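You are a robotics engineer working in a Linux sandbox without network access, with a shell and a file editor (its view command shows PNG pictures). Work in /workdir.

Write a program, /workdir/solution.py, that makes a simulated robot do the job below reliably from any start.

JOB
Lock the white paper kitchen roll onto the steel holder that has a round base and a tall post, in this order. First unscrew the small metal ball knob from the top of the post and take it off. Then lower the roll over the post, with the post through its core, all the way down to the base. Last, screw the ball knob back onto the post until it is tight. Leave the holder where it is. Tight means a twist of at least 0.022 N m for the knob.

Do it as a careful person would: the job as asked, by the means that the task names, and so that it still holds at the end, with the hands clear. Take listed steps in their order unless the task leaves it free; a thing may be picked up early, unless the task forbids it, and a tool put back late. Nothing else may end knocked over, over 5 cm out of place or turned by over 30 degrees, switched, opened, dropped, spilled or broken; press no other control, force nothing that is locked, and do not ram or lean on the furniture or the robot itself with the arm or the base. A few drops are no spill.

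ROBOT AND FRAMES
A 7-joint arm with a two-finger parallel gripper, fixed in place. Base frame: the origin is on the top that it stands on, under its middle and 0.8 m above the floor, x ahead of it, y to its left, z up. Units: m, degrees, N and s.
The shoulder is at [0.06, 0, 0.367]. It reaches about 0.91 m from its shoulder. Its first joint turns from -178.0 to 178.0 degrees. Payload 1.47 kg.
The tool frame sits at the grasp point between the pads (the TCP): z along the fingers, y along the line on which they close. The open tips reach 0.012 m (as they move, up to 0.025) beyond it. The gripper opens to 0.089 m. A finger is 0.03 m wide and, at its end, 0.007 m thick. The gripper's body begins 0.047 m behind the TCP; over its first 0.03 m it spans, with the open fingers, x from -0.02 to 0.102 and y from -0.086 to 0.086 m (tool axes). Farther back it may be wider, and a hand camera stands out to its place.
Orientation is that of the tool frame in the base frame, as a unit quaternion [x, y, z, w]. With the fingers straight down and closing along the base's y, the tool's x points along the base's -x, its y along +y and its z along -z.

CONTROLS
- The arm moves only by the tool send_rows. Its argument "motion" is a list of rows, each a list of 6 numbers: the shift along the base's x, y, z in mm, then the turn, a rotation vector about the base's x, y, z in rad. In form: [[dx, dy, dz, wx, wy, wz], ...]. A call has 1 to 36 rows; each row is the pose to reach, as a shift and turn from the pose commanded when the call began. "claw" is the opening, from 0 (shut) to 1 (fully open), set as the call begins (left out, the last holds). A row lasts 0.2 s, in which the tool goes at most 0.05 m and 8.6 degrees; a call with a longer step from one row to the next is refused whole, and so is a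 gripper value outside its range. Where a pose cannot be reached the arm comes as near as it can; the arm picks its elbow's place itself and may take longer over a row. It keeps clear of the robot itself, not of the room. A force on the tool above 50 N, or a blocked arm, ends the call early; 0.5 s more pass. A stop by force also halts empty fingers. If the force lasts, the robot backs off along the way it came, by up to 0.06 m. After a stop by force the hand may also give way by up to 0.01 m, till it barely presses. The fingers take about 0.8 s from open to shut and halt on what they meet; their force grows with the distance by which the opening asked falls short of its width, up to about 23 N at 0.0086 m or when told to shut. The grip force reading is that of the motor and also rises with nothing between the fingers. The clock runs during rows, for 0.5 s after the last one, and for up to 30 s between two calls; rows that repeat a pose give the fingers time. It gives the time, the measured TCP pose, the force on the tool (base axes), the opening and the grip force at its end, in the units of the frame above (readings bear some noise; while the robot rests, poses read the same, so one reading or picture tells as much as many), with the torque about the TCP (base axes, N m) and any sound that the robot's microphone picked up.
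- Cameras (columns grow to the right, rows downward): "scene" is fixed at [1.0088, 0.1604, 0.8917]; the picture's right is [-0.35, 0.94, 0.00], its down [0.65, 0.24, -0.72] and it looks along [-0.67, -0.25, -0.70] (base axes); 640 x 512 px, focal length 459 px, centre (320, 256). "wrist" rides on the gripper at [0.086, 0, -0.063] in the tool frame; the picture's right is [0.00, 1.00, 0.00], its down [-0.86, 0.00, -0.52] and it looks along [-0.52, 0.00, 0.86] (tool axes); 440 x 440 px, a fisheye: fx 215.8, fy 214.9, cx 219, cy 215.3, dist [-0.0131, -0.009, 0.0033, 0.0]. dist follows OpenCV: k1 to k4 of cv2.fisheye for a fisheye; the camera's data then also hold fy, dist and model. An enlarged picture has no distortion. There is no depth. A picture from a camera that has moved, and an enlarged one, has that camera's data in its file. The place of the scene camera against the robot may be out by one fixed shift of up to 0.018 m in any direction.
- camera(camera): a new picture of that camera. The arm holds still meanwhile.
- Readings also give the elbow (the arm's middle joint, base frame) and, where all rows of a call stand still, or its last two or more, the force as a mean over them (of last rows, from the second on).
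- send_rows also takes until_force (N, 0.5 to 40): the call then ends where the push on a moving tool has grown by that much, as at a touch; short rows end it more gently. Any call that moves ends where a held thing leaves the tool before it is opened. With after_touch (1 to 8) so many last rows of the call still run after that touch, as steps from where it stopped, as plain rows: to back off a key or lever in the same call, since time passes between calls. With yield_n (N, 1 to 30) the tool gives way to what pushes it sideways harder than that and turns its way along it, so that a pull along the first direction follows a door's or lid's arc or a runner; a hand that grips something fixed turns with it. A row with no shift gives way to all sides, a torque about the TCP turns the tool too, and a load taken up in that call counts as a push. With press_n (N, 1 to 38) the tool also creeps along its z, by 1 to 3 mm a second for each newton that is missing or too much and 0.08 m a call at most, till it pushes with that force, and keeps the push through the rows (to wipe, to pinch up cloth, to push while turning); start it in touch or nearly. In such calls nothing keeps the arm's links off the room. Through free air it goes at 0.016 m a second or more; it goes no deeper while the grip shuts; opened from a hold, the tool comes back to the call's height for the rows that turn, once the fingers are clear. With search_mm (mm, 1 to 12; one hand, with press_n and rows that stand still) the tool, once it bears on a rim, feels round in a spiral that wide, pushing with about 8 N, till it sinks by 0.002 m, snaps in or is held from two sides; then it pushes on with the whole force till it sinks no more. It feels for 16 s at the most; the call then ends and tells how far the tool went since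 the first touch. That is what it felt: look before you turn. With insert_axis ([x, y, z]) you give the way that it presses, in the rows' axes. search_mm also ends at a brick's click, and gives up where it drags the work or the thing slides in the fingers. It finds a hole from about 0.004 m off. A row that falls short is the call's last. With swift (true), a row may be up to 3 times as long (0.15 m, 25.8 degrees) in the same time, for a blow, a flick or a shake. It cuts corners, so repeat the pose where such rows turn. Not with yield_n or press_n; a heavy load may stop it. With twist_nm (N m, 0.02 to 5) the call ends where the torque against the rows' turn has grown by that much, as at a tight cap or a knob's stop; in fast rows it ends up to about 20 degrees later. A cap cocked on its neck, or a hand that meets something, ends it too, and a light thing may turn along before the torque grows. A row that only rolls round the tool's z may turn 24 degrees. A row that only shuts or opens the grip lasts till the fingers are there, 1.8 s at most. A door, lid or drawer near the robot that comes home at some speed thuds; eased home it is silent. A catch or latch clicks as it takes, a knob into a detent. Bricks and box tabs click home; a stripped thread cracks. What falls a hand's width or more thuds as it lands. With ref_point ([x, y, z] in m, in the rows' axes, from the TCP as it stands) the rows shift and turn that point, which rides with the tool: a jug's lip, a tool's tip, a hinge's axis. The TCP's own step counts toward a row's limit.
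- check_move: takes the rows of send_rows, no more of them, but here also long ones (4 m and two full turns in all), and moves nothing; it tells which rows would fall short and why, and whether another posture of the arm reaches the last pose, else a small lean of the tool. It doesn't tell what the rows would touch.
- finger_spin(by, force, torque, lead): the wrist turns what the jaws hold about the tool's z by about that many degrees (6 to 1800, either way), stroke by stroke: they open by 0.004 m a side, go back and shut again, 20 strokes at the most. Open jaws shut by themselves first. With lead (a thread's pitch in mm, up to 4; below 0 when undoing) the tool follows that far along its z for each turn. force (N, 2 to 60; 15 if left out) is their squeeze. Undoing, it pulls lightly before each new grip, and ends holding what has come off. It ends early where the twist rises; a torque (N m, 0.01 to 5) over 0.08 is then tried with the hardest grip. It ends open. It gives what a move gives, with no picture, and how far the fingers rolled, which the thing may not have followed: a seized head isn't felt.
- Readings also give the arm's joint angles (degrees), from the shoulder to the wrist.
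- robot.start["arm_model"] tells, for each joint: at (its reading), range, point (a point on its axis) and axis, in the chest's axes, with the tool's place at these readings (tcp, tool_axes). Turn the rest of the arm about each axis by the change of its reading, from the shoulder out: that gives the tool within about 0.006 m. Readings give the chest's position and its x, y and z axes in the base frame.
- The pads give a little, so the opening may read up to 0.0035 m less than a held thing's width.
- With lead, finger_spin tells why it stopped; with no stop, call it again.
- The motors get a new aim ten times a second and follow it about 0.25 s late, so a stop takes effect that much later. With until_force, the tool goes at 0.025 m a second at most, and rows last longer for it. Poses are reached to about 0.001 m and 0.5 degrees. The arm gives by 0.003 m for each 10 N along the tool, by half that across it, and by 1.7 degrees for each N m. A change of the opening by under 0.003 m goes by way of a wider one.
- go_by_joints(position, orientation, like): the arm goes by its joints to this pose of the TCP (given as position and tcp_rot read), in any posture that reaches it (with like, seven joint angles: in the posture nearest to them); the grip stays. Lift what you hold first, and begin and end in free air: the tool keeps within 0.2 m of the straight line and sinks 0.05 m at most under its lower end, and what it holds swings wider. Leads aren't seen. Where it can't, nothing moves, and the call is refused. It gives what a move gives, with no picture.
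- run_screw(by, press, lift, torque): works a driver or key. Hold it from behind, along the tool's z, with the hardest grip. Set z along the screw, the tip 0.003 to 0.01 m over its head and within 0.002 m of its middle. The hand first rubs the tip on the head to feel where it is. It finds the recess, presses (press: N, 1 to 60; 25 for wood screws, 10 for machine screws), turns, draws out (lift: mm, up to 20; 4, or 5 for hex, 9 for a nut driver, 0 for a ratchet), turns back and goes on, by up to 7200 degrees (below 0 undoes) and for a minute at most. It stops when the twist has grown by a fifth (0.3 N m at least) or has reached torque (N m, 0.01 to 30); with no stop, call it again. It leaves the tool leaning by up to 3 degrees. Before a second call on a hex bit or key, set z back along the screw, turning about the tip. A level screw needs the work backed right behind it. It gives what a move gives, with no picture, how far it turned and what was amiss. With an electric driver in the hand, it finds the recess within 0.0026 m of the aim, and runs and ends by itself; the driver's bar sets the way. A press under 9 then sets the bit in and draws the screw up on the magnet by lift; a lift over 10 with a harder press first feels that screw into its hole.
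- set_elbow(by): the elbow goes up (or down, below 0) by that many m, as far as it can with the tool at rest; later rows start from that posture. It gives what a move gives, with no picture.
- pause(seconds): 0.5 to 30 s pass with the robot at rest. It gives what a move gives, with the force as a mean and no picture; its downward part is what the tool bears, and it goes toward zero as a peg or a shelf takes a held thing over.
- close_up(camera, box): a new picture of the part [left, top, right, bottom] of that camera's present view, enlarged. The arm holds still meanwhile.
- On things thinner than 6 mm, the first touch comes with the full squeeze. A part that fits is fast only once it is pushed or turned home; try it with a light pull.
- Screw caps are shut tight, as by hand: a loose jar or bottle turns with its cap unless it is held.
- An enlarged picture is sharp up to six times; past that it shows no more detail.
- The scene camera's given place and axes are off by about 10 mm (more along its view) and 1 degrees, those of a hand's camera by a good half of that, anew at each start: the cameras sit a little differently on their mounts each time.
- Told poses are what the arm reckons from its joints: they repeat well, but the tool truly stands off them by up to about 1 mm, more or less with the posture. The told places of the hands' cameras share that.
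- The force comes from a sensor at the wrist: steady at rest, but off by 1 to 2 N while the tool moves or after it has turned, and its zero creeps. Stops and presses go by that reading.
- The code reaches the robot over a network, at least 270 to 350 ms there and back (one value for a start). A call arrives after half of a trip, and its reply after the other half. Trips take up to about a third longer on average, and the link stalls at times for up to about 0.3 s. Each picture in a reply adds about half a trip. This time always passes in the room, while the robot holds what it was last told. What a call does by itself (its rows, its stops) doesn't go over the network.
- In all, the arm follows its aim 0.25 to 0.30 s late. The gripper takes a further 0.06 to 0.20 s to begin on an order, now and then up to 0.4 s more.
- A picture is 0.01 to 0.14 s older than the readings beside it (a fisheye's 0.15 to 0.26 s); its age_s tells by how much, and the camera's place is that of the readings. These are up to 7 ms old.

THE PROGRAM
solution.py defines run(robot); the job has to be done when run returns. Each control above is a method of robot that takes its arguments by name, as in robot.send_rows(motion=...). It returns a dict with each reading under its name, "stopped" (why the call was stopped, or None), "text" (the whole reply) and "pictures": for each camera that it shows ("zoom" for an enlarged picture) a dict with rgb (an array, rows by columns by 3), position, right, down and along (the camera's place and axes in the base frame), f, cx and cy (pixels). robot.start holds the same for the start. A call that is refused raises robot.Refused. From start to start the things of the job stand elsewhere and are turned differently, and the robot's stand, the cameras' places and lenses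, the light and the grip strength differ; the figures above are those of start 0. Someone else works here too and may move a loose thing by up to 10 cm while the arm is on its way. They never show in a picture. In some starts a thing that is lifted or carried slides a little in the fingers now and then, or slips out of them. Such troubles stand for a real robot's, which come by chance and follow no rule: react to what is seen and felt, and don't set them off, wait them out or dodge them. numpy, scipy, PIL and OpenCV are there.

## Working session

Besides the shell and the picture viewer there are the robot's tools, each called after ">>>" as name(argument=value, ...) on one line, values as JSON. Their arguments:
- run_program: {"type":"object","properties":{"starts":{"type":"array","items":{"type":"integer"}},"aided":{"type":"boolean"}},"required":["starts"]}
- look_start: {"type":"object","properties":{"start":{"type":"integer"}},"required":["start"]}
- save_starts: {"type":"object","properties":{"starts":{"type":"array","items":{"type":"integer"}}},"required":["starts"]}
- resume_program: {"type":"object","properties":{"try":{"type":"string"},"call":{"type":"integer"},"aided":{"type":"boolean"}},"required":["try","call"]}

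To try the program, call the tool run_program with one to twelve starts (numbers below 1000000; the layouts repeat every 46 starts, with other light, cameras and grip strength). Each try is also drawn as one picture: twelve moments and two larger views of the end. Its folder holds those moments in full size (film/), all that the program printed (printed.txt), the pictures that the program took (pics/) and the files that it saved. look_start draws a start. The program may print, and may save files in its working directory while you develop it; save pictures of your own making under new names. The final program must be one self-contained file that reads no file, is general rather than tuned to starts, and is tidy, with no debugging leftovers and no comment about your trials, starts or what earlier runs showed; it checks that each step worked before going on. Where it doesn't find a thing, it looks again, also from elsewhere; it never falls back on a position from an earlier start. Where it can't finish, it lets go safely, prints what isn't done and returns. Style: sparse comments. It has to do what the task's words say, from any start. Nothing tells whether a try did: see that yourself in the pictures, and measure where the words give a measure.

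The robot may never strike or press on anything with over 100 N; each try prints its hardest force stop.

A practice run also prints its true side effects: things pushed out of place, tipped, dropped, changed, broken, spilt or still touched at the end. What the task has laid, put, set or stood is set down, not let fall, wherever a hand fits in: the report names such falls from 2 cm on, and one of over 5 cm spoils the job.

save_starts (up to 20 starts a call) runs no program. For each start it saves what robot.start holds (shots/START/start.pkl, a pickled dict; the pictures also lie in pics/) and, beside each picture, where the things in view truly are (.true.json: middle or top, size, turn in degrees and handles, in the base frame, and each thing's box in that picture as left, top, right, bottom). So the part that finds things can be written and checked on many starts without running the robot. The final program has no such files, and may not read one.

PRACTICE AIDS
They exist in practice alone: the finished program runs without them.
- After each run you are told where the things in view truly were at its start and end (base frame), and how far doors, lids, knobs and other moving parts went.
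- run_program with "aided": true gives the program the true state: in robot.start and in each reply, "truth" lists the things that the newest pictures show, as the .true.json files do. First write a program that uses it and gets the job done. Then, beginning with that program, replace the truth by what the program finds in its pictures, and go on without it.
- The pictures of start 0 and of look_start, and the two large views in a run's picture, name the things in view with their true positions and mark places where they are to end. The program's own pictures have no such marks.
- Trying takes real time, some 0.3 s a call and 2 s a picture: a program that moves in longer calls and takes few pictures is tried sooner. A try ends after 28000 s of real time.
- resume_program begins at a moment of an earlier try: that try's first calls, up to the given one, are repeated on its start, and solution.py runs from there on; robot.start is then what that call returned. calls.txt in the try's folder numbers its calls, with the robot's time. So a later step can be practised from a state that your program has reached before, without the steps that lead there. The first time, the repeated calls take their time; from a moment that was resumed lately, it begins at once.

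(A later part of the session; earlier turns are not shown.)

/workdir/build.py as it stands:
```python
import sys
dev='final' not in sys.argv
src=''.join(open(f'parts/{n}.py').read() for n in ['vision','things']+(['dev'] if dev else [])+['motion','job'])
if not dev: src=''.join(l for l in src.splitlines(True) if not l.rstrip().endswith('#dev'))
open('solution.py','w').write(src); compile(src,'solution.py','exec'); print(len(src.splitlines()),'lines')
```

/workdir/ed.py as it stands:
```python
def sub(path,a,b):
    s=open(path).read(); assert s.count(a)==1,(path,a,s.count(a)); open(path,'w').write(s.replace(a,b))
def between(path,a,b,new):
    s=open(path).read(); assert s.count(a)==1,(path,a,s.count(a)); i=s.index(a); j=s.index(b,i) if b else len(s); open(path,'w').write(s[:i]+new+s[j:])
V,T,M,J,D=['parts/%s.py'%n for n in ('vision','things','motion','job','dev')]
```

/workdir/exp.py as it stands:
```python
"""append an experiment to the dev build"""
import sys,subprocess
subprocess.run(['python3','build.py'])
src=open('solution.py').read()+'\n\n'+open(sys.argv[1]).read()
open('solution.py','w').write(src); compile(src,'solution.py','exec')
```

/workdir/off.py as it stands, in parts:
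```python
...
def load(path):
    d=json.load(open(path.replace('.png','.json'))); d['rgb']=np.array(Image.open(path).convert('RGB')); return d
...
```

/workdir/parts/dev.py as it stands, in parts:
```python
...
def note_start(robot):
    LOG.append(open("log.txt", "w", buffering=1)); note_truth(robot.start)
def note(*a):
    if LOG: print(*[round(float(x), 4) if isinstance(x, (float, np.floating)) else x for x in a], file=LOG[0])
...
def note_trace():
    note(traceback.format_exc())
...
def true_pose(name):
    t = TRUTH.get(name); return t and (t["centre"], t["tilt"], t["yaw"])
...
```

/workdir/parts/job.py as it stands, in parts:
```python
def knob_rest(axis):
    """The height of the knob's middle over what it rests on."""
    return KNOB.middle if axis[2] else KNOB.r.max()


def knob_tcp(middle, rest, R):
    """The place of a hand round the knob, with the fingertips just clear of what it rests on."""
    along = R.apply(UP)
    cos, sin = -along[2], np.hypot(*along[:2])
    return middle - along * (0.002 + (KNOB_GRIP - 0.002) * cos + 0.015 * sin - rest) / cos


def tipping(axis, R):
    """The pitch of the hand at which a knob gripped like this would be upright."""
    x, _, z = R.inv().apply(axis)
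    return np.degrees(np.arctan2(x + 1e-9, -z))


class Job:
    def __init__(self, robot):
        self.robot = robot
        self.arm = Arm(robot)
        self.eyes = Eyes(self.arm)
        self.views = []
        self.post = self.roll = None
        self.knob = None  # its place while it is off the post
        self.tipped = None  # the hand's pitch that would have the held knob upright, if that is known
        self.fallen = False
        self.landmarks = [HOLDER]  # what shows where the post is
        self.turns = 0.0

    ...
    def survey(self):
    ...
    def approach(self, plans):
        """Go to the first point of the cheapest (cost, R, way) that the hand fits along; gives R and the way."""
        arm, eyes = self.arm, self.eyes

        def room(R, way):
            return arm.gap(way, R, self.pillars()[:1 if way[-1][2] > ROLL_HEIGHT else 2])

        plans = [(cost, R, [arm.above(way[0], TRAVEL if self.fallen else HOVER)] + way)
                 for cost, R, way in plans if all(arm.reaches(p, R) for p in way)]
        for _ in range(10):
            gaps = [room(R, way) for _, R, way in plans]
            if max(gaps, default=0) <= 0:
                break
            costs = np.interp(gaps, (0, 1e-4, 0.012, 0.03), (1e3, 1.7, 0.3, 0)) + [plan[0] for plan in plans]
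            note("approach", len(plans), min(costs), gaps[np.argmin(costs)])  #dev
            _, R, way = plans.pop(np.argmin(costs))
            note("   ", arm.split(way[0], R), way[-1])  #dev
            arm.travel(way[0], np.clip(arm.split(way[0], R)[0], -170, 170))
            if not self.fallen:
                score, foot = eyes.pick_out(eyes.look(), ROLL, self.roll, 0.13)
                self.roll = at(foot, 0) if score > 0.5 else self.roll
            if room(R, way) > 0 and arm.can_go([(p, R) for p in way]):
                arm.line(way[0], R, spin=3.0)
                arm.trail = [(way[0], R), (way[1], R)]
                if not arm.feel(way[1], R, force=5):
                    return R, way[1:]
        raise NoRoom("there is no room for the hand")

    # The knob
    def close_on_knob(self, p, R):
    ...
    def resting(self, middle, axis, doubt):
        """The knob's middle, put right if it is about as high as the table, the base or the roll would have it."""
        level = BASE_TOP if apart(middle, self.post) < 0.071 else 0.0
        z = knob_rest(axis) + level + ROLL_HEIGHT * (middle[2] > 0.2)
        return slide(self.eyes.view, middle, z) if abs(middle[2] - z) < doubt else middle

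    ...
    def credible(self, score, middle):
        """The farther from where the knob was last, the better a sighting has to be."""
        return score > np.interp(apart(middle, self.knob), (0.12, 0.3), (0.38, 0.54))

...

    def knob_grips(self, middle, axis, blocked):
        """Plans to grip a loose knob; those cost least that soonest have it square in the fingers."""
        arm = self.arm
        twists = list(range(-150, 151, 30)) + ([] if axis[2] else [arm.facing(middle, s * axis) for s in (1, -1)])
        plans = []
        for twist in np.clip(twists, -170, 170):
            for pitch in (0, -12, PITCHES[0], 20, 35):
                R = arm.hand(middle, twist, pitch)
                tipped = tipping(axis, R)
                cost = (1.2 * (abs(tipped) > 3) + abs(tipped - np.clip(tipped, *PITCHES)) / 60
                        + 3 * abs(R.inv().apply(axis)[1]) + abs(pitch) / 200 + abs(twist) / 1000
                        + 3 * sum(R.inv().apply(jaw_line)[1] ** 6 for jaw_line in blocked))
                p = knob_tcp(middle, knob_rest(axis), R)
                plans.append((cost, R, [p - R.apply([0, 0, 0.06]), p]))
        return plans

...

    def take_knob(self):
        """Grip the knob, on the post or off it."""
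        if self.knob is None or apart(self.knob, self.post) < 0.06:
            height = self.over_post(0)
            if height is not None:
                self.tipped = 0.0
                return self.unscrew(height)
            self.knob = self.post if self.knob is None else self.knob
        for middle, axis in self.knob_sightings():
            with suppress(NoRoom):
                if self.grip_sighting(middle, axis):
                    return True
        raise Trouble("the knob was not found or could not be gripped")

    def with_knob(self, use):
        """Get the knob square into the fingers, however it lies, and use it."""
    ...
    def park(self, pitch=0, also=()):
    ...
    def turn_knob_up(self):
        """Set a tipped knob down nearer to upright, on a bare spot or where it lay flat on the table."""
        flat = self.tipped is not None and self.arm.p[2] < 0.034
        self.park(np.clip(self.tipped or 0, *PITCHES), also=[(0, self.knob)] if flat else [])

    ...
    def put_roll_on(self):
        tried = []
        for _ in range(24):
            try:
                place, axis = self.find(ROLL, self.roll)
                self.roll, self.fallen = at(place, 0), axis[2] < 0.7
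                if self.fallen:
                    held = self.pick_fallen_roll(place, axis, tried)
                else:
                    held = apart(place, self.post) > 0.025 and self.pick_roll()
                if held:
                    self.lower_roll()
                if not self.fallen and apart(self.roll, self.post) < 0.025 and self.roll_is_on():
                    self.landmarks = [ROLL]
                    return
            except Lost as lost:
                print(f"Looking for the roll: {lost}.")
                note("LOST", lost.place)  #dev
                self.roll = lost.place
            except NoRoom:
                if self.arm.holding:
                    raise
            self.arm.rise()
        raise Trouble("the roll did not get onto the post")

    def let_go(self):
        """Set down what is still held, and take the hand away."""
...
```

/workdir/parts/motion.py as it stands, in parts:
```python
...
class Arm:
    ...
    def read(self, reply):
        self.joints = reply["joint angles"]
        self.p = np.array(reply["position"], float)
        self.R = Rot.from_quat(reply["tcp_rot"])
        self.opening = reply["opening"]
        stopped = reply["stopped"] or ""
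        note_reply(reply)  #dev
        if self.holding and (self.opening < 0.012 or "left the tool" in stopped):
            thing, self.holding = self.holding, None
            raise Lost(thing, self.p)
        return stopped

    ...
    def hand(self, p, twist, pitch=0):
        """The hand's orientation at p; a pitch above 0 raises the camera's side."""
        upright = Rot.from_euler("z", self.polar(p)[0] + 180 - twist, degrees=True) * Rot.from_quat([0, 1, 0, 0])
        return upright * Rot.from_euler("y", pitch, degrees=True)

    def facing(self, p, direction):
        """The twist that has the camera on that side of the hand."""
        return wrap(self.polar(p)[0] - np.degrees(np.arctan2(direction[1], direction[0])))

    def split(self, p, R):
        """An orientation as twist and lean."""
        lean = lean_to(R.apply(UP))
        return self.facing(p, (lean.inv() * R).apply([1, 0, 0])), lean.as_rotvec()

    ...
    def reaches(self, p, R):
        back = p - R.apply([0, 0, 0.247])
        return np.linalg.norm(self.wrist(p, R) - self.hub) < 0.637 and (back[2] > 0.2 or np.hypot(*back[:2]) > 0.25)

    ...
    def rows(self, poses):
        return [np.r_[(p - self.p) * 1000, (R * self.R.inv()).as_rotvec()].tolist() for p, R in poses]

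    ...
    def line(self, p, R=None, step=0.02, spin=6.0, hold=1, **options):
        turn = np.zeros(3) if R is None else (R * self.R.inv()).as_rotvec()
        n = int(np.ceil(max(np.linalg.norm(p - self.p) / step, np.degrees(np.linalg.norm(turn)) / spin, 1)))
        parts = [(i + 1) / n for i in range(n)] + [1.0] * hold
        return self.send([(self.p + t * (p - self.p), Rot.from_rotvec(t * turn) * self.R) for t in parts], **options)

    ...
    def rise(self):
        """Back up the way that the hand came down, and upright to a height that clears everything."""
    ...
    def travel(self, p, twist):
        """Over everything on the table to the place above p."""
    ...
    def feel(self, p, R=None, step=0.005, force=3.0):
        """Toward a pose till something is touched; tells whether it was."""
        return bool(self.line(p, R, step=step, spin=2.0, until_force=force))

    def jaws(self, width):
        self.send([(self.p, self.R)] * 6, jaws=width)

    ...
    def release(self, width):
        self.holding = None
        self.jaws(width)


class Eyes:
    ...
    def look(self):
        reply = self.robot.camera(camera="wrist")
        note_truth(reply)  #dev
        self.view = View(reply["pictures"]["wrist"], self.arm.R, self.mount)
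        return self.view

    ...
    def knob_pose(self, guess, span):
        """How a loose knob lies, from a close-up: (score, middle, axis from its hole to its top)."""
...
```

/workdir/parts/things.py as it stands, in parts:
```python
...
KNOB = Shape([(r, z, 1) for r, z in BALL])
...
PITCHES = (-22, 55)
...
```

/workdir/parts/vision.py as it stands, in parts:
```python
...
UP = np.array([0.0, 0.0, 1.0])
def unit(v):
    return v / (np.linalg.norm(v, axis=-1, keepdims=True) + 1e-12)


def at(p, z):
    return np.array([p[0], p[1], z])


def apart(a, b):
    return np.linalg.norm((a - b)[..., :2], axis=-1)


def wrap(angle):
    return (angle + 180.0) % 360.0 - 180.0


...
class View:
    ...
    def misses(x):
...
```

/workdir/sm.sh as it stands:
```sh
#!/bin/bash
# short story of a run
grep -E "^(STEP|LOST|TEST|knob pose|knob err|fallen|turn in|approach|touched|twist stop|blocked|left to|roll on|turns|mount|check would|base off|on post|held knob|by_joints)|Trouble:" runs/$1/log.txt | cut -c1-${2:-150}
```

```bash
cd /workdir && grep -B6 -A1 LOST runs/044_start100/log.txt | cut -c1-420; ./sm.sh 044_start100 130 | sed -n '7,200p' | awk '$1!="knob" || $3>0.45' | head -50; grep -o "(\[[^]]*\], [0-9]*, [-0-9.]*)$" runs/044_start100/log.txt | uniq -c
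```

```text
  . 228.0 [0.4432, 0.0478, 0.3301] J [78, -36, -60, 131, -32, 72, -143] F [0.0, 0.2, -0.5] T 0.0 op 0.0307    
  . 231.6 [0.2998, 0.1279, 0.3297] J [59, -46, -26, 151, -19, 73, -71] F [0.0, 0.6, -0.6] T -0.02 op 0.0307    
pick_out ROLL [0.46, 0.39, 0.37, 0.27] 0.5 [ 0.6613 -0.0299 -0.0019]
check every row is in reach
  . 233.7 [0.3, 0.1278, 0.3294] J [60, -46, -26, 150, -19, 73, -72] F [-0.3, 0.7, -0.5] T -0.01 op 0.0307    
  . 237.2 [0.3007, 0.128, 0.2707] J [59, -42, -30, 158, -22, 62, -72] F [0.0, 0.1, 0.2] T 0.0 op 0.0 stopped in row 14: the held thing left the tool; the command   [('stand', [0.444, 0.048, 0.138], 0, 169.0), ('roll', [0.661, -0.024, 0.113], 0, 60.0), ('knob', [0.19, 0.195, 0.016], 90, 5.0)]
LOST [0.3007 0.128  0.    ]
  . 238.8 [0.2995, 0.1285, 0.3309] J [59, -46, -26, 150, -19, 73, -71] F [0.0, -0.2, -0.3] T -0.01 op 0.0    
LOST [0.3007 0.128  0.    ]
knob pose 0.56 [0.188  0.197  0.0001] [-0.0688  0.9973 -0.0245] ([0.19, 0.195, 0.016], 90, 5.0)
knob pose 0.51 [0.2785 0.1646 0.0136] [-0.994  -0.0696 -0.0842] ([0.19, 0.195, 0.016], 90, 5.0)
approach 65 1.5641 0.2359
check would fall short: row 2, 3 (row 2: the arm would meet the robot's body; short by 0.027 m and 0.0 degrees; no clear posture r
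approach 64 1.6807 0.2263
check would fall short: row 2, 3 (row 2: the arm would meet the robot's body; short by 0.029 m and 0.0 degrees; no clear posture r
approach 63 1.8207 0.2154
check would fall short: row 2, 3 (row 2: the arm would meet the robot's body; short by 0.029 m and 0.0 degrees; no clear posture r
approach 62 1.9436 0.2275
check would fall short: row 3 (row 3: the arm would meet the robot's body; short by 0.058 m and 0.0 degrees; no clear posture reac
approach 61 2.0603 0.2193
check would fall short: row 2, 3 (row 2: the arm would meet the robot's body; short by 0.024 m and 0.0 degrees; no clear posture r
approach 60 2.0676 0.2485
check would fall short: row 3 (row 3: the arm would meet the robot's body; short by 0.056 m and 0.0 degrees; no clear posture reac
approach 59 2.2003 0.2102
check would fall short: row 2, 3 (row 2: the arm would meet the robot's body; short by 0.029 m and 0.0 degrees; no clear posture r
approach 58 2.2426 0.234
check would fall short: row 2, 3 (row 2: the arm would meet the robot's body; short by 0.027 m and 0.0 degrees; no clear posture r
approach 57 2.2541 0.1863
check would fall short: row 2, 3 (row 2: joint 2, 4 at its end (1 is at the shoulder); short by 0.11 m and 0.0 degrees; no clear p
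approach 56 2.462 0.2385
knob pose 0.83 [0.1899 0.194  0.0157] [-0.0627  0.9979 -0.0159] ([0.19, 0.195, 0.016], 90, 5.0)
knob err [-0.0001 -0.0009 -0.    ] True
approach 65 4.0308 0.259
check would fall short: row 2, 3 (row 2: the arm would meet the robot's body; short by 0.018 m and 0.0 degrees; no clear posture r
approach 64 4.0501 0.2736
check would fall short: row 2, 3 (row 2: the arm would meet the robot's body; short by 0.024 m and 0.0 degrees; no clear posture r
approach 63 4.1475 0.2488
check would fall short: row 3 (row 3: the arm would meet the robot's body; short by 0.055 m and 0.0 degrees; no clear posture reac
approach 62 4.1668 0.272
check would fall short: row 3 (row 3: the arm would meet the robot's body; short by 0.045 m and 0.0 degrees; no clear posture reac
approach 61 4.2875 0.2342
check would fall short: row 3 (row 3: the arm would meet the robot's body; short by 0.044 m and 0.0 degrees; no clear posture reac
approach 60 4.3068 0.2359
knob pose 0.76 [0.1898 0.194  0.0154] [-0.0616  0.9981 -0.0057] ([0.19, 0.195, 0.016], 90, 5.0)
knob err [-0.0005 -0.0008 -0.    ] True
approach 65 4.4134 0.1653
knob pose 0.46 [0.1888 0.1939 0.0162] [-0.0697  0.9976 -0.0008] ([0.19, 0.195, 0.016], 90, 5.0)
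knob err [-0.0014 -0.0011  0.    ] True
approach 65 4.5827 0.2353
check would fall short: row 3 (row 3: the arm would meet the robot's body; short by 0.044 m and 0.0 degrees; no clear posture reac
approach 64 4.6994 0.2257
check would fall short: row 3 (row 3: the arm would meet the robot's body; short by 0.049 m and 0.0 degrees; no clear posture reac
approach 63 4.8394 0.2149
check would fall short: row 3 (row 3: the arm would meet the robot's body; short by 0.047 m and 0.0 degrees; no clear posture reac
approach 62 5.045 0.2267
check would fall short: row 3 (row 3: the arm would meet the robot's body; short by 0.025 m and 0.0 degrees; no clear posture reac
approach 61 5.086 0.2478
check would fall short: row 3 (row 3: the arm would meet the robot's body; short by 0.007 m and 0.0 degrees; no clear posture reac
     51 ([0.19, 0.195, 0.016], 90, 5.0)
```

View /workdir/runs/044_start100/film.png

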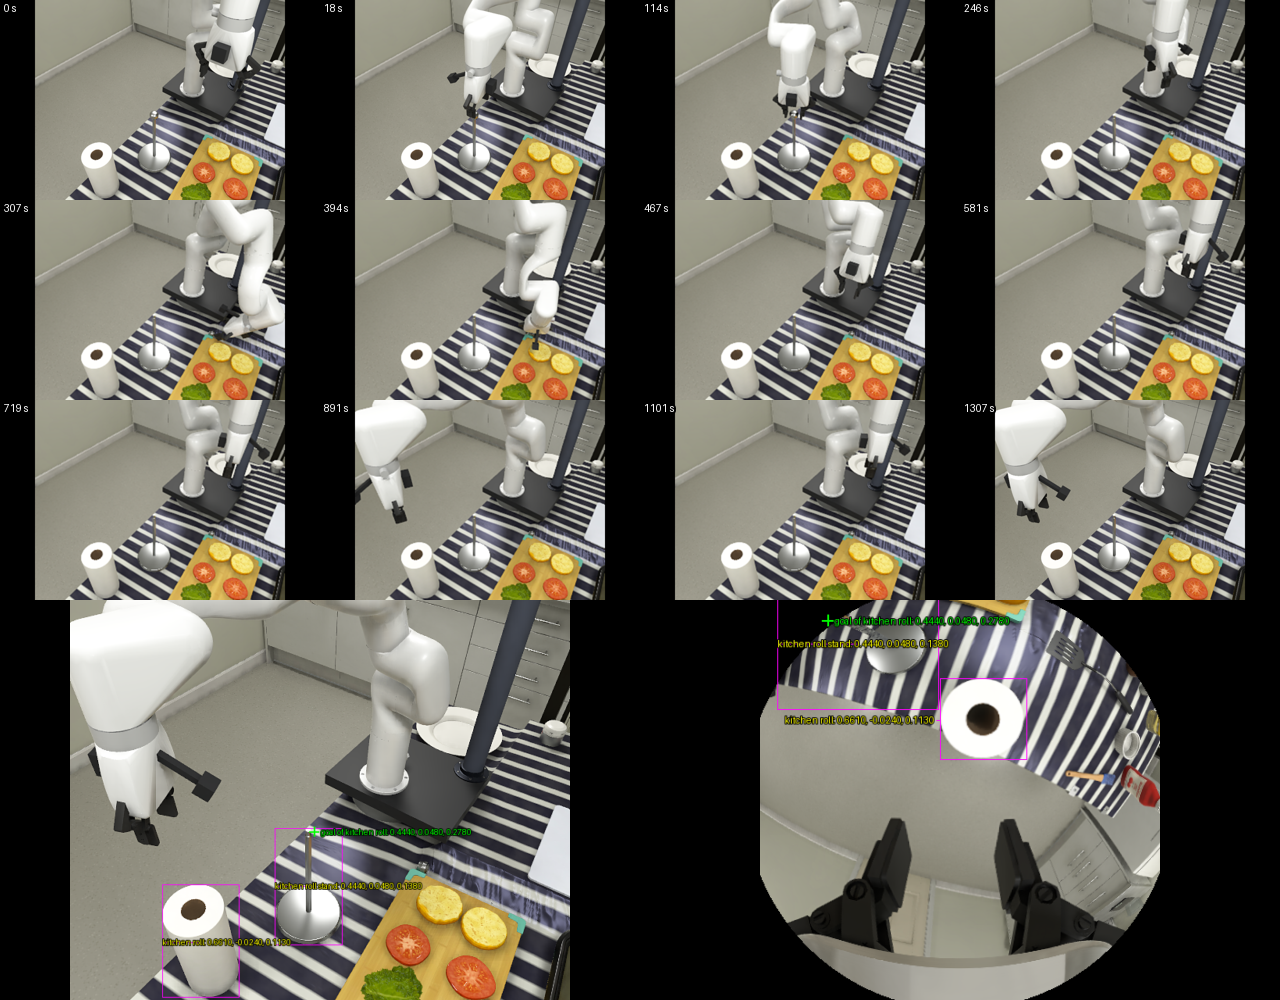

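```bash
cd /workdir && awk '/^LOST/{f=1} f' runs/044_start100/log.txt | grep -v -E "^steely|^shiny|^by_joints" | cut -c1-250 | awk '/^approach/{a=$0; getline b; next} /^check would/{print "NO ", a, b, substr($0,25,70); next} /^check every/{print "YES", a, b; next} {print}' | sed 's/np.float64//; s/array//' | awk '$1!="." || /stopped/ || $5<0.1 {print}' | cut -c1-230 | head -75
```

```text
LOST [0.3007 0.128  0.    ]
knob pose 0.56 [0.188  0.197  0.0001] [-0.0688  0.9973 -0.0245] ([0.19, 0.195, 0.016], 90, 5.0)
knob pose 0.4 [0.3922 0.2309 0.0629] [ 0.7446 -0.6657  0.0489] ([0.19, 0.195, 0.016], 90, 5.0)
knob pose 0.51 [0.2785 0.1646 0.0136] [-0.994  -0.0696 -0.0842] ([0.19, 0.195, 0.016], 90, 5.0)
pick_out ROLL [0.56, 0.47, 0.43, 0.36] 0.6 [ 0.6629 -0.0338 -0.0004]
NO  approach 65 1.5641 0.2359     ((-33.59774701419022), ([-0.3831, -0.0264,  0.    ])) [0.1893 0.2019 0.0303] row 2, 3 (row 2: the arm would meet the robot's body; short by 0.027 m
pick_out ROLL [0.57, 0.48, 0.44, 0.3] 0.61 [ 0.6634 -0.0337  0.0001]
NO  approach 64 1.6807 0.2263     ((-35.2648492583013), ([-0.2089, -0.0144,  0.    ])) [0.1895 0.1989 0.0291] row 2, 3 (row 2: the arm would meet the robot's body; short by 0.029 m
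pick_out ROLL [0.56, 0.5, 0.39, 0.39] 0.62 [ 0.6643 -0.0348 -0.0015]
NO  approach 63 1.8207 0.2154     ((-37.410850923661684), ([ 0., -0.,  0.])) [0.1897 0.1961 0.0265] row 2, 3 (row 2: the arm would meet the robot's body; short by 0.029 m
pick_out ROLL [0.57, 0.51, 0.41, 0.37] 0.63 [ 0.6621 -0.0352 -0.0024]
NO  approach 62 1.9436 0.2275     ((-26.884748193425764), ([-0.3833,  0.0232,  0.    ])) [0.1901 0.2019 0.0303] row 3 (row 3: the arm would meet the robot's body; short by 0.058 m an
pick_out ROLL [0.57, 0.5, 0.4, 0.35] 0.63 [ 0.6653 -0.0357 -0.0023]
NO  approach 61 2.0603 0.2193     ((-28.241328954168125), ([-0.2091,  0.0127,  0.    ])) [0.1899 0.1989 0.0291] row 2, 3 (row 2: the arm would meet the robot's body; short by 0.024 m
pick_out ROLL [0.01] 0.01 [0.5691 0.0445 0.0025]
NO  approach 60 2.0676 0.2485     ((148.31612821517626), ([-0.6094, -0.042 ,  0.    ])) [0.189  0.2064 0.0307] row 3 (row 3: the arm would meet the robot's body; short by 0.056 m an
pick_out ROLL [0.58, 0.49, 0.41, 0.37] 0.63 [ 0.6646 -0.0343 -0.0016]
NO  approach 59 2.2003 0.2102     ((-30.00000000000003), ([ 0., -0.,  0.])) [0.1897 0.1961 0.0265] row 2, 3 (row 2: the arm would meet the robot's body; short by 0.029 m
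pick_out ROLL [0.02, 0.02, 0.02, 0.02] 0.03 [ 0.7492  0.131  -0.0045]
NO  approach 58 2.2426 0.234     ((146.0808771315883), ([-0.3482, -0.024 ,  0.    ])) [0.1893 0.2013 0.0302] row 2, 3 (row 2: the arm would meet the robot's body; short by 0.027 m
pick_out ROLL [0.57, 0.49, 0.42, 0.37] 0.63 [ 0.6673 -0.0367 -0.0028]
NO  approach 57 2.2541 0.1863     ((-41.56332486313704), ([ 0.3482,  0.024 , -0.    ])) [0.1901 0.191  0.0302] row 2, 3 (row 2: joint 2, 4 at its end (1 is at the shoulder); short b
pick_out ROLL [0.01, 0.01, 0.01, 0.01] 0.01 [0.6715 0.0701 0.0085]
YES approach 56 2.462 0.2385     ((154.6634546542001), ([-0.6097,  0.0369,  0.    ])) [0.1903 0.2064 0.0307]
  . 307.2 [0.1924, 0.2409, 0.0806] J [60, 22, 8, 138, -16, 55, 176] F [-0.2, 0.1, 0.2] T 0.02 op 0.0888    
knob pose 0.83 [0.1899 0.194  0.0157] [-0.0627  0.9979 -0.0159] ([0.19, 0.195, 0.016], 90, 5.0)
knob err [-0.0001 -0.0009 -0.    ] True
  . 312.2 [0.1917, 0.2274, 0.0636] J [59, 23, 8, 141, -18, 51, 176] F [0.0, 0.1, -0.08] T 0.0 op 0.0496    
  . 314.7 [0.192, 0.215, 0.0456] J [64, 26, 2, 142, -17, 47, 176] F [0.3, 0.2, 0.4] T 0.0 op 0.0496 stopped in row 8: the force on the tool changed by as much a   [('stand', [0.444, 0.048, 0.138], 0, 169.0), ('roll', [0.661, -0.02
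  . 316.3 [0.1909, 0.2411, 0.0796] J [64, 21, 4, 139, -14, 54, 174] F [0.2, -0.2, -0.2] T -0.02 op 0.0496    
pick_out ROLL [0.13, 0.13, 0.1, 0.1] 0.15 [ 0.5734 -0.0298 -0.0036]
NO  approach 65 4.0308 0.259     ((-54.35676719094104), ([-0.3445, -0.1696,  0.    ])) [0.1874 0.1993 0.0303] row 2, 3 (row 2: the arm would meet the robot's body; short by 0.018 m
pick_out ROLL [0.18, 0.13, 0.13, 0.12] 0.21 [ 0.6271 -0.0191 -0.0216]
NO  approach 64 4.0501 0.2736     ((-83.10062508424075), ([-0.2135, -0.3191,  0.    ])) [0.1851 0.1973 0.0303] row 2, 3 (row 2: the arm would meet the robot's body; short by 0.024 m
pick_out ROLL [0.24, 0.21, 0.18, 0.13] 0.27 [ 0.6656 -0.0322 -0.0023]
NO  approach 63 4.1475 0.2488     ((-56.865325400779426), ([-0.1879, -0.0925,  0.    ])) [0.1887 0.1966 0.0291] row 3 (row 3: the arm would meet the robot's body; short by 0.055 m an
pick_out ROLL [0.22, 0.14, 0.12, 0.11] 0.23 [0.5825 0.0255 0.0058]
NO  approach 62 4.1668 0.272     ((-86.26377668028682), ([-0.1165, -0.1741,  0.    ])) [0.1876 0.1956 0.0291] row 3 (row 3: the arm would meet the robot's body; short by 0.045 m an
pick_out ROLL [0.34, 0.28, 0.27, 0.19] 0.37 [ 0.6715 -0.0361 -0.004 ]
NO  approach 61 4.2875 0.2342     ((-60.0), ([ 0., -0.,  0.])) [0.1899 0.1941 0.0265] row 3 (row 3: the arm would meet the robot's body; short by 0.044 m an
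pick_out ROLL [0.2, 0.19, 0.13, 0.12] 0.22 [0.5936 0.0169 0.0003]
YES approach 60 4.3068 0.2359     ((-90.00000000000003), ([ 0., -0.,  0.])) [0.1899 0.1941 0.0265]
  . 355.1 [0.1903, 0.1944, 0.0865] J [57, -3, -1, 176, 0, 8, -90] F [0.2, -0.3, 0.2] T -0.01 op 0.0496    
knob pose 0.76 [0.1898 0.194  0.0154] [-0.0616  0.9981 -0.0057] ([0.19, 0.195, 0.016], 90, 5.0)
knob err [-0.0005 -0.0008 -0.    ] True
  . 360.4 [0.1897, 0.1941, 0.0662] J [58, 5, -3, 174, -7, 1, -84] F [0.29, -0.15, -0.16] T -0.01 op 0.0496    
  . 362.8 [0.1892, 0.1945, 0.0428] J [58, 14, -4, 173, -8, -7, -84] F [-0.4, 0.2, 0.0] T 0.0 op 0.0496 stopped in row 8: the force on the tool changed by as much a   [('stand', [0.444, 0.048, 0.138], 0, 169.0), ('roll', [0.661, -0
  . 364.4 [0.1899, 0.194, 0.0861] J [49, -3, 8, 176, 4, 7, -93] F [-0.1, 0.2, -0.1] T 0.0 op 0.0496    
pick_out ROLL [0.05, 0.04, 0.04, 0.04] 0.05 [ 0.5681 -0.0244  0.0161]
YES approach 65 4.4134 0.1653     ((26.864221793094686), ([-0.1703,  0.3442,  0.    ])) [0.1947 0.1968 0.0303]
  . 388.7 [0.2149, 0.2065, 0.0854] J [50, 10, -1, 154, 14, 38, 10] F [-0.2, 0.1, 0.4] T 0.01 op 0.0496    
knob pose 0.46 [0.1888 0.1939 0.0162] [-0.0697  0.9976 -0.0008] ([0.19, 0.195, 0.016], 90, 5.0)
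knob err [-0.0014 -0.0011  0.    ] True
  . 394.0 [0.2073, 0.2034, 0.0674] J [50, 12, 0, 155, 16, 34, 8] F [-0.05, -0.11, -0.01] T -0.02 op 0.0496    
  . 396.5 [0.1992, 0.1995, 0.0467] J [53, 17, -2, 155, 20, 30, 6] F [-0.8, 0.0, 0.9] T 0.01 op 0.0496 stopped in row 8: the force on the tool changed by as much a   [('stand', [0.444, 0.048, 0.138], 0, 169.0), ('roll', [0.661, -0.
  . 398.1 [0.2155, 0.2071, 0.0863] J [53, 10, -4, 153, 15, 39, 9] F [-0.1, -0.1, 0.0] T 0.0 op 0.0496    
pick_out ROLL [0.56, 0.49, 0.41, 0.36] 0.61 [ 0.6665 -0.0366 -0.0024]
NO  approach 65 4.5827 0.2353     ((-33.676156373376614), ([-0.383 , -0.0268,  0.    ])) [0.1882 0.1996 0.0303] row 3 (row 3: the arm would meet the robot's body; short by 0.044 m an
pick_out ROLL [0.57, 0.48, 0.42, 0.38] 0.62 [ 0.6599 -0.0316  0.0017]
NO  approach 64 4.6994 0.2257     ((-35.36390235461104), ([-0.2089, -0.0146,  0.    ])) [0.1884 0.1966 0.0291] row 3 (row 3: the arm would meet the robot's body; short by 0.049 m an
pick_out ROLL [0.57, 0.45, 0.42, 0.31] 0.62 [ 0.6649 -0.0358 -0.0016]
NO  approach 63 4.8394 0.2149     ((-37.53832083398882), ([ 0., -0.,  0.])) [0.1886 0.1939 0.0265] row 3 (row 3: the arm would meet the robot's body; short by 0.047 m an
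pick_out ROLL [0.57, 0.5, 0.41, 0.37] 0.62 [ 0.6641 -0.0344 -0.0016]
NO  approach 62 5.045 0.2267     ((-26.854463087467963), ([-0.3832,  0.0237,  0.    ])) [0.1889 0.1996 0.0303] row 3 (row 3: the arm would meet the robot's body; short by 0.025 m an
pick_out ROLL [0.01, 0.01, 0.01, 0.01] 0.01 [ 0.6317  0.0773 -0.0046]
NO  approach 61 5.086 0.2478     ((148.2597762765787), ([-0.6094, -0.0426,  0.    ])) [0.1879 0.2041 0.0307] row 3 (row 3: the arm would meet the robot's body; short by 0.007 m an
pick_out ROLL [0.57, 0.5, 0.4, 0.35] 0.62 [ 0.667  -0.0361 -0.0025]
NO  approach 60 5.1616 0.2186     ((-28.223424095554492), ([-0.209 ,  0.0129,  0.    ])) [0.1888 0.1966 0.0291] row 3 (row 3: the arm would meet the robot's body; short by 0.045 m an
pick_out ROLL [0.01, 0.01, 0.01, 0.01] 0.02 [ 0.6832  0.0977 -0.0017]
NO  approach 59 5.261 0.2333     ((145.99858945291288), ([-0.3482, -0.0243,  0.    ])) [0.1882 0.199  0.0302] row 3 (row 3: the arm would meet the robot's body; short by 0.046 m an
pick_out ROLL [0.58, 0.46, 0.45, 0.36] 0.62 [ 0.6686 -0.0358 -0.0032]
NO  approach 58 5.2727 0.1862     ((-41.75109756413036), ([ 0.3482,  0.0243, -0.    ])) [0.1889 0.1887 0.0302] row 2, 3 (row 2: joint 2, 4 at its end (1 is at the shoulder); short b
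pick_out ROLL [0.15, 0.14, 0.11, 0.1] 0.16 [ 0.573  -0.0297 -0.0058]
NO  approach 57 5.2889 0.2602     ((-54.33621130504059), ([-0.3438, -0.1711,  0.    ])) [0.186  0.199  0.0303] row 2, 3 (row 2: the arm would meet the robot's body; short by 0.02 m 
pick_out ROLL [0.58, 0.48, 0.42, 0.4] 0.63 [ 0.6636 -0.0345 -0.0023]
```

```bash
cd /workdir && cat > ex/chk.py <<'EOF'
def run(robot):
    note_start(robot); job=Job(robot); arm=job.arm
    job.post=np.array([0.444,0.048,0]); job.roll=np.array([0.661,-0.024,0])
    m=np.array([0.19,0.195,0.016]); ax=unit(np.array([-0.062,0.998,0]))
    arm.travel(m,0)
    import time
    for k,(cost,R,way) in enumerate(sorted(job.knob_grips(m,ax,[]),key=first)):
        if not all(arm.reaches(p,R) for p in way): continue
        t=time.time(); r=robot.check_move(motion=arm.rows([(way[-1],R)]))
        tw,lean=arm.split(m,R)
        print(round(cost,2),round(tw),round(np.degrees(np.linalg.norm(lean))),round(time.time()-t,1),r["text"][:330] if k<4 else r["text"][25:][-110:])
    print({k:str(v)[:100] for k,v in r.items()})
EOF
python3 exp.py ex/chk.py; grep -h "^check would" runs/0[34]*/log.txt | cut -c20- | sed 's/[0-9.]\+/N/g' | cut -c1-140 | sort | uniq -c | sort -rn | head
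```

```text
1533 lines
     49 ort: row N (row N: the arm would meet the robot's body; short by N m and N degrees; no clear posture reaches the last pose from her
     17 ort: row N, N (row N: the arm would meet the robot's body; short by N m and N degrees; no clear posture reaches the last pose from 
     17 ort: row N, N (row N: joint N, N at its end (N is at the shoulder); short by N m and N degrees; no clear posture reaches the last p
      5 ort: row N, N (row N: the arm is stretched; short by N m and N degrees; another posture of the arm reaches the last pose)
      5 ort: row N, N (row N: joint N at its end (N is at the shoulder); short by N m and N degrees; another posture of the arm reaches the
      5 ort: row N (row N: the arm is stretched; short by N m and N degrees; another posture of the arm reaches the last pose)
      3 ort: row N, N (row N: the arm would meet the robot's body; short by N m and N degrees; no clear posture reaches the last pose from h
      3 ort: row N, N (row N: joint N, N at its end (N is at the shoulder); short by N m and N degrees; no clear posture reaches the last po
      3 ort: row N, N (row N: joint N at its end (N is at the shoulder); short by N m and N degrees; no clear posture reaches the last pose
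      2 ort: row N, N, N (row N: joint N, N at its end (N is at the shoulder); short by N m and N degrees; no clear posture reaches the las
```

>>> run_program(starts=[100], aided=true)

```text
start 100: the program ran to its end; ended at 25 s after 66 calls; force stops 0; side effects: none; picture: runs/045_start100/film.png
truly, at the start (base frame, m): kitchen roll stand middle [0.445, 0.049, 0.138], turned 171.0 degrees; kitchen roll middle [0.661, -0.024, 0.113], turned 60.0 degrees; knob middle [0.445, 0.049, 0.275], turned 171.0 degrees
truly, at the end (base frame, m): kitchen roll stand middle [0.445, 0.049, 0.138], turned 171.0 degrees; kitchen roll middle [0.661, -0.024, 0.113], turned 60.0 degrees; knob middle [0.445, 0.049, 0.275], turned 171.0 degrees; bun bottom middle [0.268, 0.268, 0.028]; bun bottom middle [0.267, 0.371, 0.028]; tomato slice middle [0.394, 0.26, 0.022]
the base axes)
4.09 120 22 0.9 eaches the last pose from here; it does with the tool turned by [-6.0, 12.0, 6.0] degrees about the base axes)
4.12 -90 12 0.8 aches the last pose from here; it does with the tool turned by [-3.0, 15.0, -2.0] degrees about the base axes)
4.26 -90 0 1.7 eaches the last pose from here; it does with the tool turned by [-12.0, 8.0, 0.0] degrees about the base axes)
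4.32 30 22 0.4 
4.36 0 35 0.8 d (1 is at the shoulder); short by 0.181 m and 17.0 degrees; no clear posture reaches the last pose from here)
4.4 90 35 0.8 ld meet the robot's body; short by 0.051 m and 13.0 degrees; no clear posture reaches the last pose from here)
4.44 30 12 0.4 
4.58 90 20 0.7 aches the last pose from here; it does with the tool turned by [-5.0, 29.0, -7.0] degrees about the base axes)
4.58 30 0 0.4 
4.62 -120 22 1.2 ches the last pose from here; it does with the tool turned by [-18.0, 22.0, -8.0] degrees about the base axes)
4.7 -90 20 0.4 
4.74 -120 12 1.0 aches the last pose from here; it does with the tool turned by [-29.0, 2.0, -6.0] degrees about the base axes)
4.81 90 0 0.7 
4.84 -150 35 0.6 
4.88 -120 0 1.0 aches the last pose from here; it does with the tool turned by [-10.0, 11.0, 0.0] degrees about the base axes)
4.96 60 35 0.8 reaches the last pose from here; it does with the tool turned by [2.0, 30.0, 0.0] degrees about the base axes)
5.01 30 20 0.8 eaches the last pose from here; it does with the tool turned by [-7.0, 13.0, 0.0] degrees about the base axes)
5.02 -150 20 0.6 
5.02 -90 35 1.5 
5.07 90 12 0.5 
5.14 60 20 0.8 reaches the last pose from here; it does with the tool turned by [1.0, 15.0, 0.0] degrees about the base axes)
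5.25 -150 0 1.1 eaches the last pose from here; it does with the tool turned by [-14.0, 5.0, 0.0] degrees about the base axes)
5.29 90 22 0.4 
5.31 -120 20 0.4 
5.34 30 35 0.7 aches the last pose from here; it does with the tool turned by [-13.0, 27.0, 0.0] degrees about the base axes)
5.37 60 0 0.5 
5.51 -150 12 1.1 aches the last pose from here; it does with the tool turned by [-13.0, 27.0, 0.0] degrees about the base axes)
5.63 60 12 0.4 
5.64 -120 35 0.4 
5.73 -150 22 1.0 aches the last pose from here; it does with the tool turned by [-13.0, 27.0, 0.0] degrees about the base axes)
5.85 60 22 0.5 
{'stopped': 'None', 'text': 'every row is in reach', 'every row is in reach': '', 'truth': "[{'name': 'kitchen roll stand', 'centre': [0.445, 0.049, 0.138], 'size': [0.148, 0.148, 0.275], 'yaw", 'pictures': '{}'}
```

```bash
cd /workdir && cp -r parts old/parts_044 && cat > /tmp/e5.py <<'EOF'
from ed import *
sub(M,'''        self.opening = reply["opening"]
''','''        self.opening = reply["opening"]
        self.torque = np.array(reply["ft_torque"], float)
''')
sub(J,'''        self.fallen = False
        self.landmarks''','''        self.misses = []  # (place, line of the jaws) of grips at the loose knob that failed
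        self.fallen = False
        self.landmarks''')
sub(J,'''        for _ in range(10):
            gaps =''','''        for _ in range(24):
            gaps =''')
sub(J,'''                    return R, way[1:]
        raise NoRoom''','''                    return R, way[1:]
            plans = [(cost + 0.5 * ((other * R.inv()).magnitude() < 0.45), other, rest) for cost, other, rest in plans]
        raise NoRoom''')
src=open(J).read()
a=src.index("    def knob_grips(self, middle, axis, blocked):")
b=src.index("    def take_knob(self):")
src=src[:a]+'''    def missed(self, place):
        return [jaw_line for there, jaw_line in self.misses if apart(there, place) < 0.01]

    def knob_grips(self, middle, axis):
        """Plans to grip a loose knob; those cost least that soonest have it square in the fingers."""
        arm = self.arm
        twists = list(range(-150, 151, 30))
        if not axis[2]:
            twists += [wrap(arm.facing(middle, axis) + turn) for turn in (0, 90, 180, 270)]
        plans = []
        for twist in np.clip(twists, -170, 170):
            for pitch in (0, -12, PITCHES[0], 20, 35):
                R = arm.hand(middle, twist, pitch)
                tipped = tipping(axis, R)
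                cost = (1.2 * (abs(tipped) > 3) + abs(tipped - np.clip(tipped, *PITCHES)) / 60
                        + 3 * abs(R.inv().apply(axis)[1]) + abs(pitch) / 200 + abs(twist) / 1000
                        + 4 * sum(R.inv().apply(jaw_line)[1] ** 2 for jaw_line in self.missed(middle)))
                p = knob_tcp(middle, knob_rest(axis), R)
                plans.append((cost, R, [p - R.apply([0, 0, 0.06]), p]))
        return plans

    def drag_clear(self):
        """A finger rests on something beside the knob: feel where, pinch the knob's top and draw it away."""
        arm = self.arm
        level = arm.p
        arm.line(level + 0.002 * UP)
        free = arm.torque
        arm.line(level - 0.002 * UP)
        away = unit(np.cross(arm.torque - free, UP))
        note("drag", away, arm.torque - free, level, true_pose("knob"))  #dev
        arm.line(level + 0.003 * UP)
        arm.jaws(0)
        with suppress(NoRoom):
            arm.feel(arm.p + 0.025 * away, step=0.003, force=6)
        arm.release(0.05)
        arm.trail[-1] = (arm.p + 0.05 * UP, arm.R)
        self.knob = at(arm.p, 0)

    def grip_sighting(self, middle, axis):
        """Check a sighting from nearby, and grip the knob or at least draw it clear; tells whether either was done."""
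        for looks in range(7):
            R, _ = self.approach(self.knob_grips(middle, axis))
            self.eyes.look()
            score, seen, seen_axis = self.eyes.knob_pose(middle, 0.012)
            if not self.credible(score, seen):
                break
            sure = seen_axis @ axis > 0.95
            seen = self.resting(seen, seen_axis, 0.005 * sure)
            note("knob err", seen - TRUTH["knob"]["centre"] if TRUTH else "", sure)  #dev
            confirmed = np.linalg.norm(seen - middle) < 0.012 and (looks or sure and score > 0.5)
            middle, axis = seen, seen_axis
            if confirmed:
                p = knob_tcp(middle, knob_rest(axis) if sure else KNOB.middle, R)
                if self.close_on_knob(p, R):
                    self.knob, self.tipped = at(middle, 0), tipping(axis, R) if sure else None
                    return True
                if self.missed(middle) and sure and score > 0.6 and 0.004 < self.arm.p[2] - p[2] < 0.024:
                    self.drag_clear()
                    return True
                self.misses.append((middle, R.apply([0, 1, 0])))
        return False

'''+src[b:]
open(J,'w').write(src)
sub(J,'''                if self.grip_sighting(middle, axis):
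                    return True
''','''                if self.grip_sighting(middle, axis):
                    return bool(self.arm.holding)
''')
sub(J,'''        flat = self.tipped is not None and self.arm.p[2] < 0.034
''','''        flat = self.tipped is not None and self.arm.p[2] < 0.034 and not self.missed(self.knob)
''')
EOF
python3 /tmp/e5.py; python3 build.py; python3 - <<'EOF'
import json,glob
for s in (8,0,4):
    f=glob.glob(f'/workdir/shots/{s}/**/*scene*.true.json',recursive=True)[0]
    d=json.load(open(f)); d=d if isinstance(d,list) else d.get('things',d)
    for t in d:
        if 'board' in t['name'] or 'stand' in t['name'] or t['name']=='kitchen roll': print(s,t['name'],t.get('centre'),t.get('size'),t.get('yaw'))
EOF
```

```text
1561 lines
8 kitchen roll stand [0.445, 0.049, 0.138] [0.148, 0.148, 0.275] 171.0
8 kitchen roll [0.661, -0.024, 0.113] [0.099, 0.099, 0.225] 60.0
0 kitchen roll stand [0.302, -0.07, 0.138] [0.148, 0.148, 0.275] -73.0
0 kitchen roll [0.739, -0.04, 0.113] [0.099, 0.099, 0.225] 85.0
4 kitchen roll stand [0.231, -0.045, 0.138] [0.148, 0.148, 0.275] -121.0
4 kitchen roll [0.426, 0.015, 0.113] [0.099, 0.099, 0.225] -141.0
```

```bash
cd /workdir && cat > ex/edge.py <<'EOF'
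def run(robot):
    note_start(robot); job=Job(robot); arm=job.arm
    job.survey(); job.with_knob(job.put_aside)
    def T(): t=TRUTH["knob"]; return t["centre"],t["tilt"],t["yaw"]
    arm.travel(np.array([0.43,0.25,0]),0); job.eyes.look(); b=TRUTH["board"]; print(b["centre"],b["size"],b["yaw"])
    a=np.radians(b["yaw"]); ex,ey=np.array([np.cos(a),np.sin(a),0]),np.array([-np.sin(a),np.cos(a),0])
    half=min(b["size"][:2])/2; c=at(b["centre"],0)
    free=0.14 if job.post[0]>0.4 else 0.12
    side=np.array([0,-1.0,0]) if job.post[1]>0 else np.array([0,1.0,0])
    cases=[(c-half*ey+free*ex,ey,0.02,False),(c-half*ey+free*ex,ey,0.02,True),(job.post+0.074*side,-side,0.012,False),(job.post+0.074*side,-side,0.012,True)]
    for edge,into,high,lying in cases:
      try:
        def topple():
            job.park(55); arm.rise(); return True
        if lying: job.with_knob(topple); job.take_knob()
        else: job.with_knob(lambda: True)
        pitch=np.degrees(np.arcsin(arm.R.apply([1,0,0])[2])); z=arm.p[2]
        spot=edge-0.045*into; tw=min((wrap(arm.facing(spot,into)+s) for s in (90,-90)),key=abs); R=arm.hand(spot,tw,pitch)
        p=at(spot-R.apply([0,0,0.014]),z)
        R,way=job.approach([(0,R,[p+0.02*UP,p-0.006*UP])]); arm.feel(way[1],R,step=0.001); arm.release(0.05)
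        arm.line(arm.p+(high+0.001)*UP); arm.feel(arm.p+0.037*into,step=0.0015,force=2); arm.line(arm.p-0.005*into); arm.line(arm.p+0.04*UP); arm.rise()
        job.eyes.look(); job.knob=at(T()[0],0); note("CASE",T()); print("gap",round((edge-job.knob)@into-0.016,4),T()); n=robot.pause(seconds=0.5)["t"]
        def away():
            job.park(); arm.rise(); return True
        job.with_knob(away); job.eyes.look(); print("  then",T(),round(robot.pause(seconds=0.5)["t"]-n))
      except Trouble as e:
        note_trace(); print("trouble",e); job.let_go()
EOF
python3 exp.py ex/edge.py
```

```text
1561 lines
```

>>> run_program(starts=[4,10], aided=true)

```text
start 4: the program ran to its end; ended at 1330 s after 431 calls; force stops 0; side effects: none; picture: runs/046_start4/film.png
truly, at the start (base frame, m): kitchen roll stand middle [0.231, -0.045, 0.138], turned -121.0 degrees; kitchen roll middle [0.426, 0.015, 0.113], turned -141.0 degrees; knob middle [0.231, -0.045, 0.275], turned -121.0 degrees
truly, at the end (base frame, m): kitchen roll stand middle [0.231, -0.047, 0.138], turned -121.0 degrees; kitchen roll middle [0.426, 0.015, 0.113], turned -141.0 degrees; knob middle [0.673, -0.068, 0.013], turned 128.0 degrees
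truly, parts that move: drip tray slides from 0 (shut) to 85 (open) mm: 0 at the start, 0 to 0 on the way, 0 at the end
[0.43, 0.276, 0.01] [0.468, 0.268, 0.02] 5.0
trouble there is no room for the hand
gap 0.0197 ([0.56, 0.117, 0.016], 90, -63.0)
  then ([0.673, -0.068, 0.013], 0, 18.0) 142
gap 0.0236 ([0.232, 0.068, 0.013], 0, 26.0)
  then ([0.672, -0.068, 0.013], 0, -96.0) 168
gap 0.0086 ([0.228, 0.053, 0.016], 90, 82.0)
  then ([0.673, -0.068, 0.013], 0, 128.0) 163

start 10: the program ran to its end; ended at 2238 s after 967 calls; force stops 0; side effects: roll stand/cap tipped; roll stand/cap on the floor; picture: runs/046_start10/film.png
truly, at the start (base frame, m): kitchen roll stand middle [0.363, 0.056, 0.138], turned 79.0 degrees; kitchen roll middle [0.628, -0.031, 0.113], turned -122.0 degrees; knob middle [0.363, 0.056, 0.275], turned 79.0 degrees
truly, at the end (base frame, m): kitchen roll stand middle [0.363, 0.056, 0.138], turned 79.0 degrees; kitchen roll middle [0.628, -0.031, 0.113], turned -122.0 degrees
truly, parts that move: drip tray slides from 0 (shut) to 85 (open) mm: 0 at the start, 0 to 0 on the way, 0 at the end; griddle dial turns from 0 (shut) to 240 (open) degrees: 0 at the start, 0 to 0 on the way, 0 at the end
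Looking for the knob: the knob slipped out of the fingers.
Looking for the knob: the knob slipped out of the fingers.
[0.43, 0.326, 0.01] [0.468, 0.268, 0.02] 5.0
gap 0.0291 ([0.565, 0.158, 0.013], 0, -54.0)
  then ([0.685, 0.128, 0.013], 0, -59.0) 61
gap 0.024 ([0.563, 0.163, 0.016], 90, 99.0)
Looking for the knob: the knob slipped out of the fingers.
Looking for the knob: the knob slipped out of the fingers.
Looking for the knob: the knob slipped out of the fingers.
Looking for the knob: the knob slipped out of the fingers.
  then ([0.685, 0.128, 0.013], 0, -93.0) 587
gap 0.0018 ([0.364, -0.037, 0.013], 0, -103.0)
Looking for the knob: the knob slipped out of the fingers.
Looking for the knob: the knob slipped out of the fingers.
trouble the knob was not found or could not be gripped
trouble the knob was not found or could not be gripped
```

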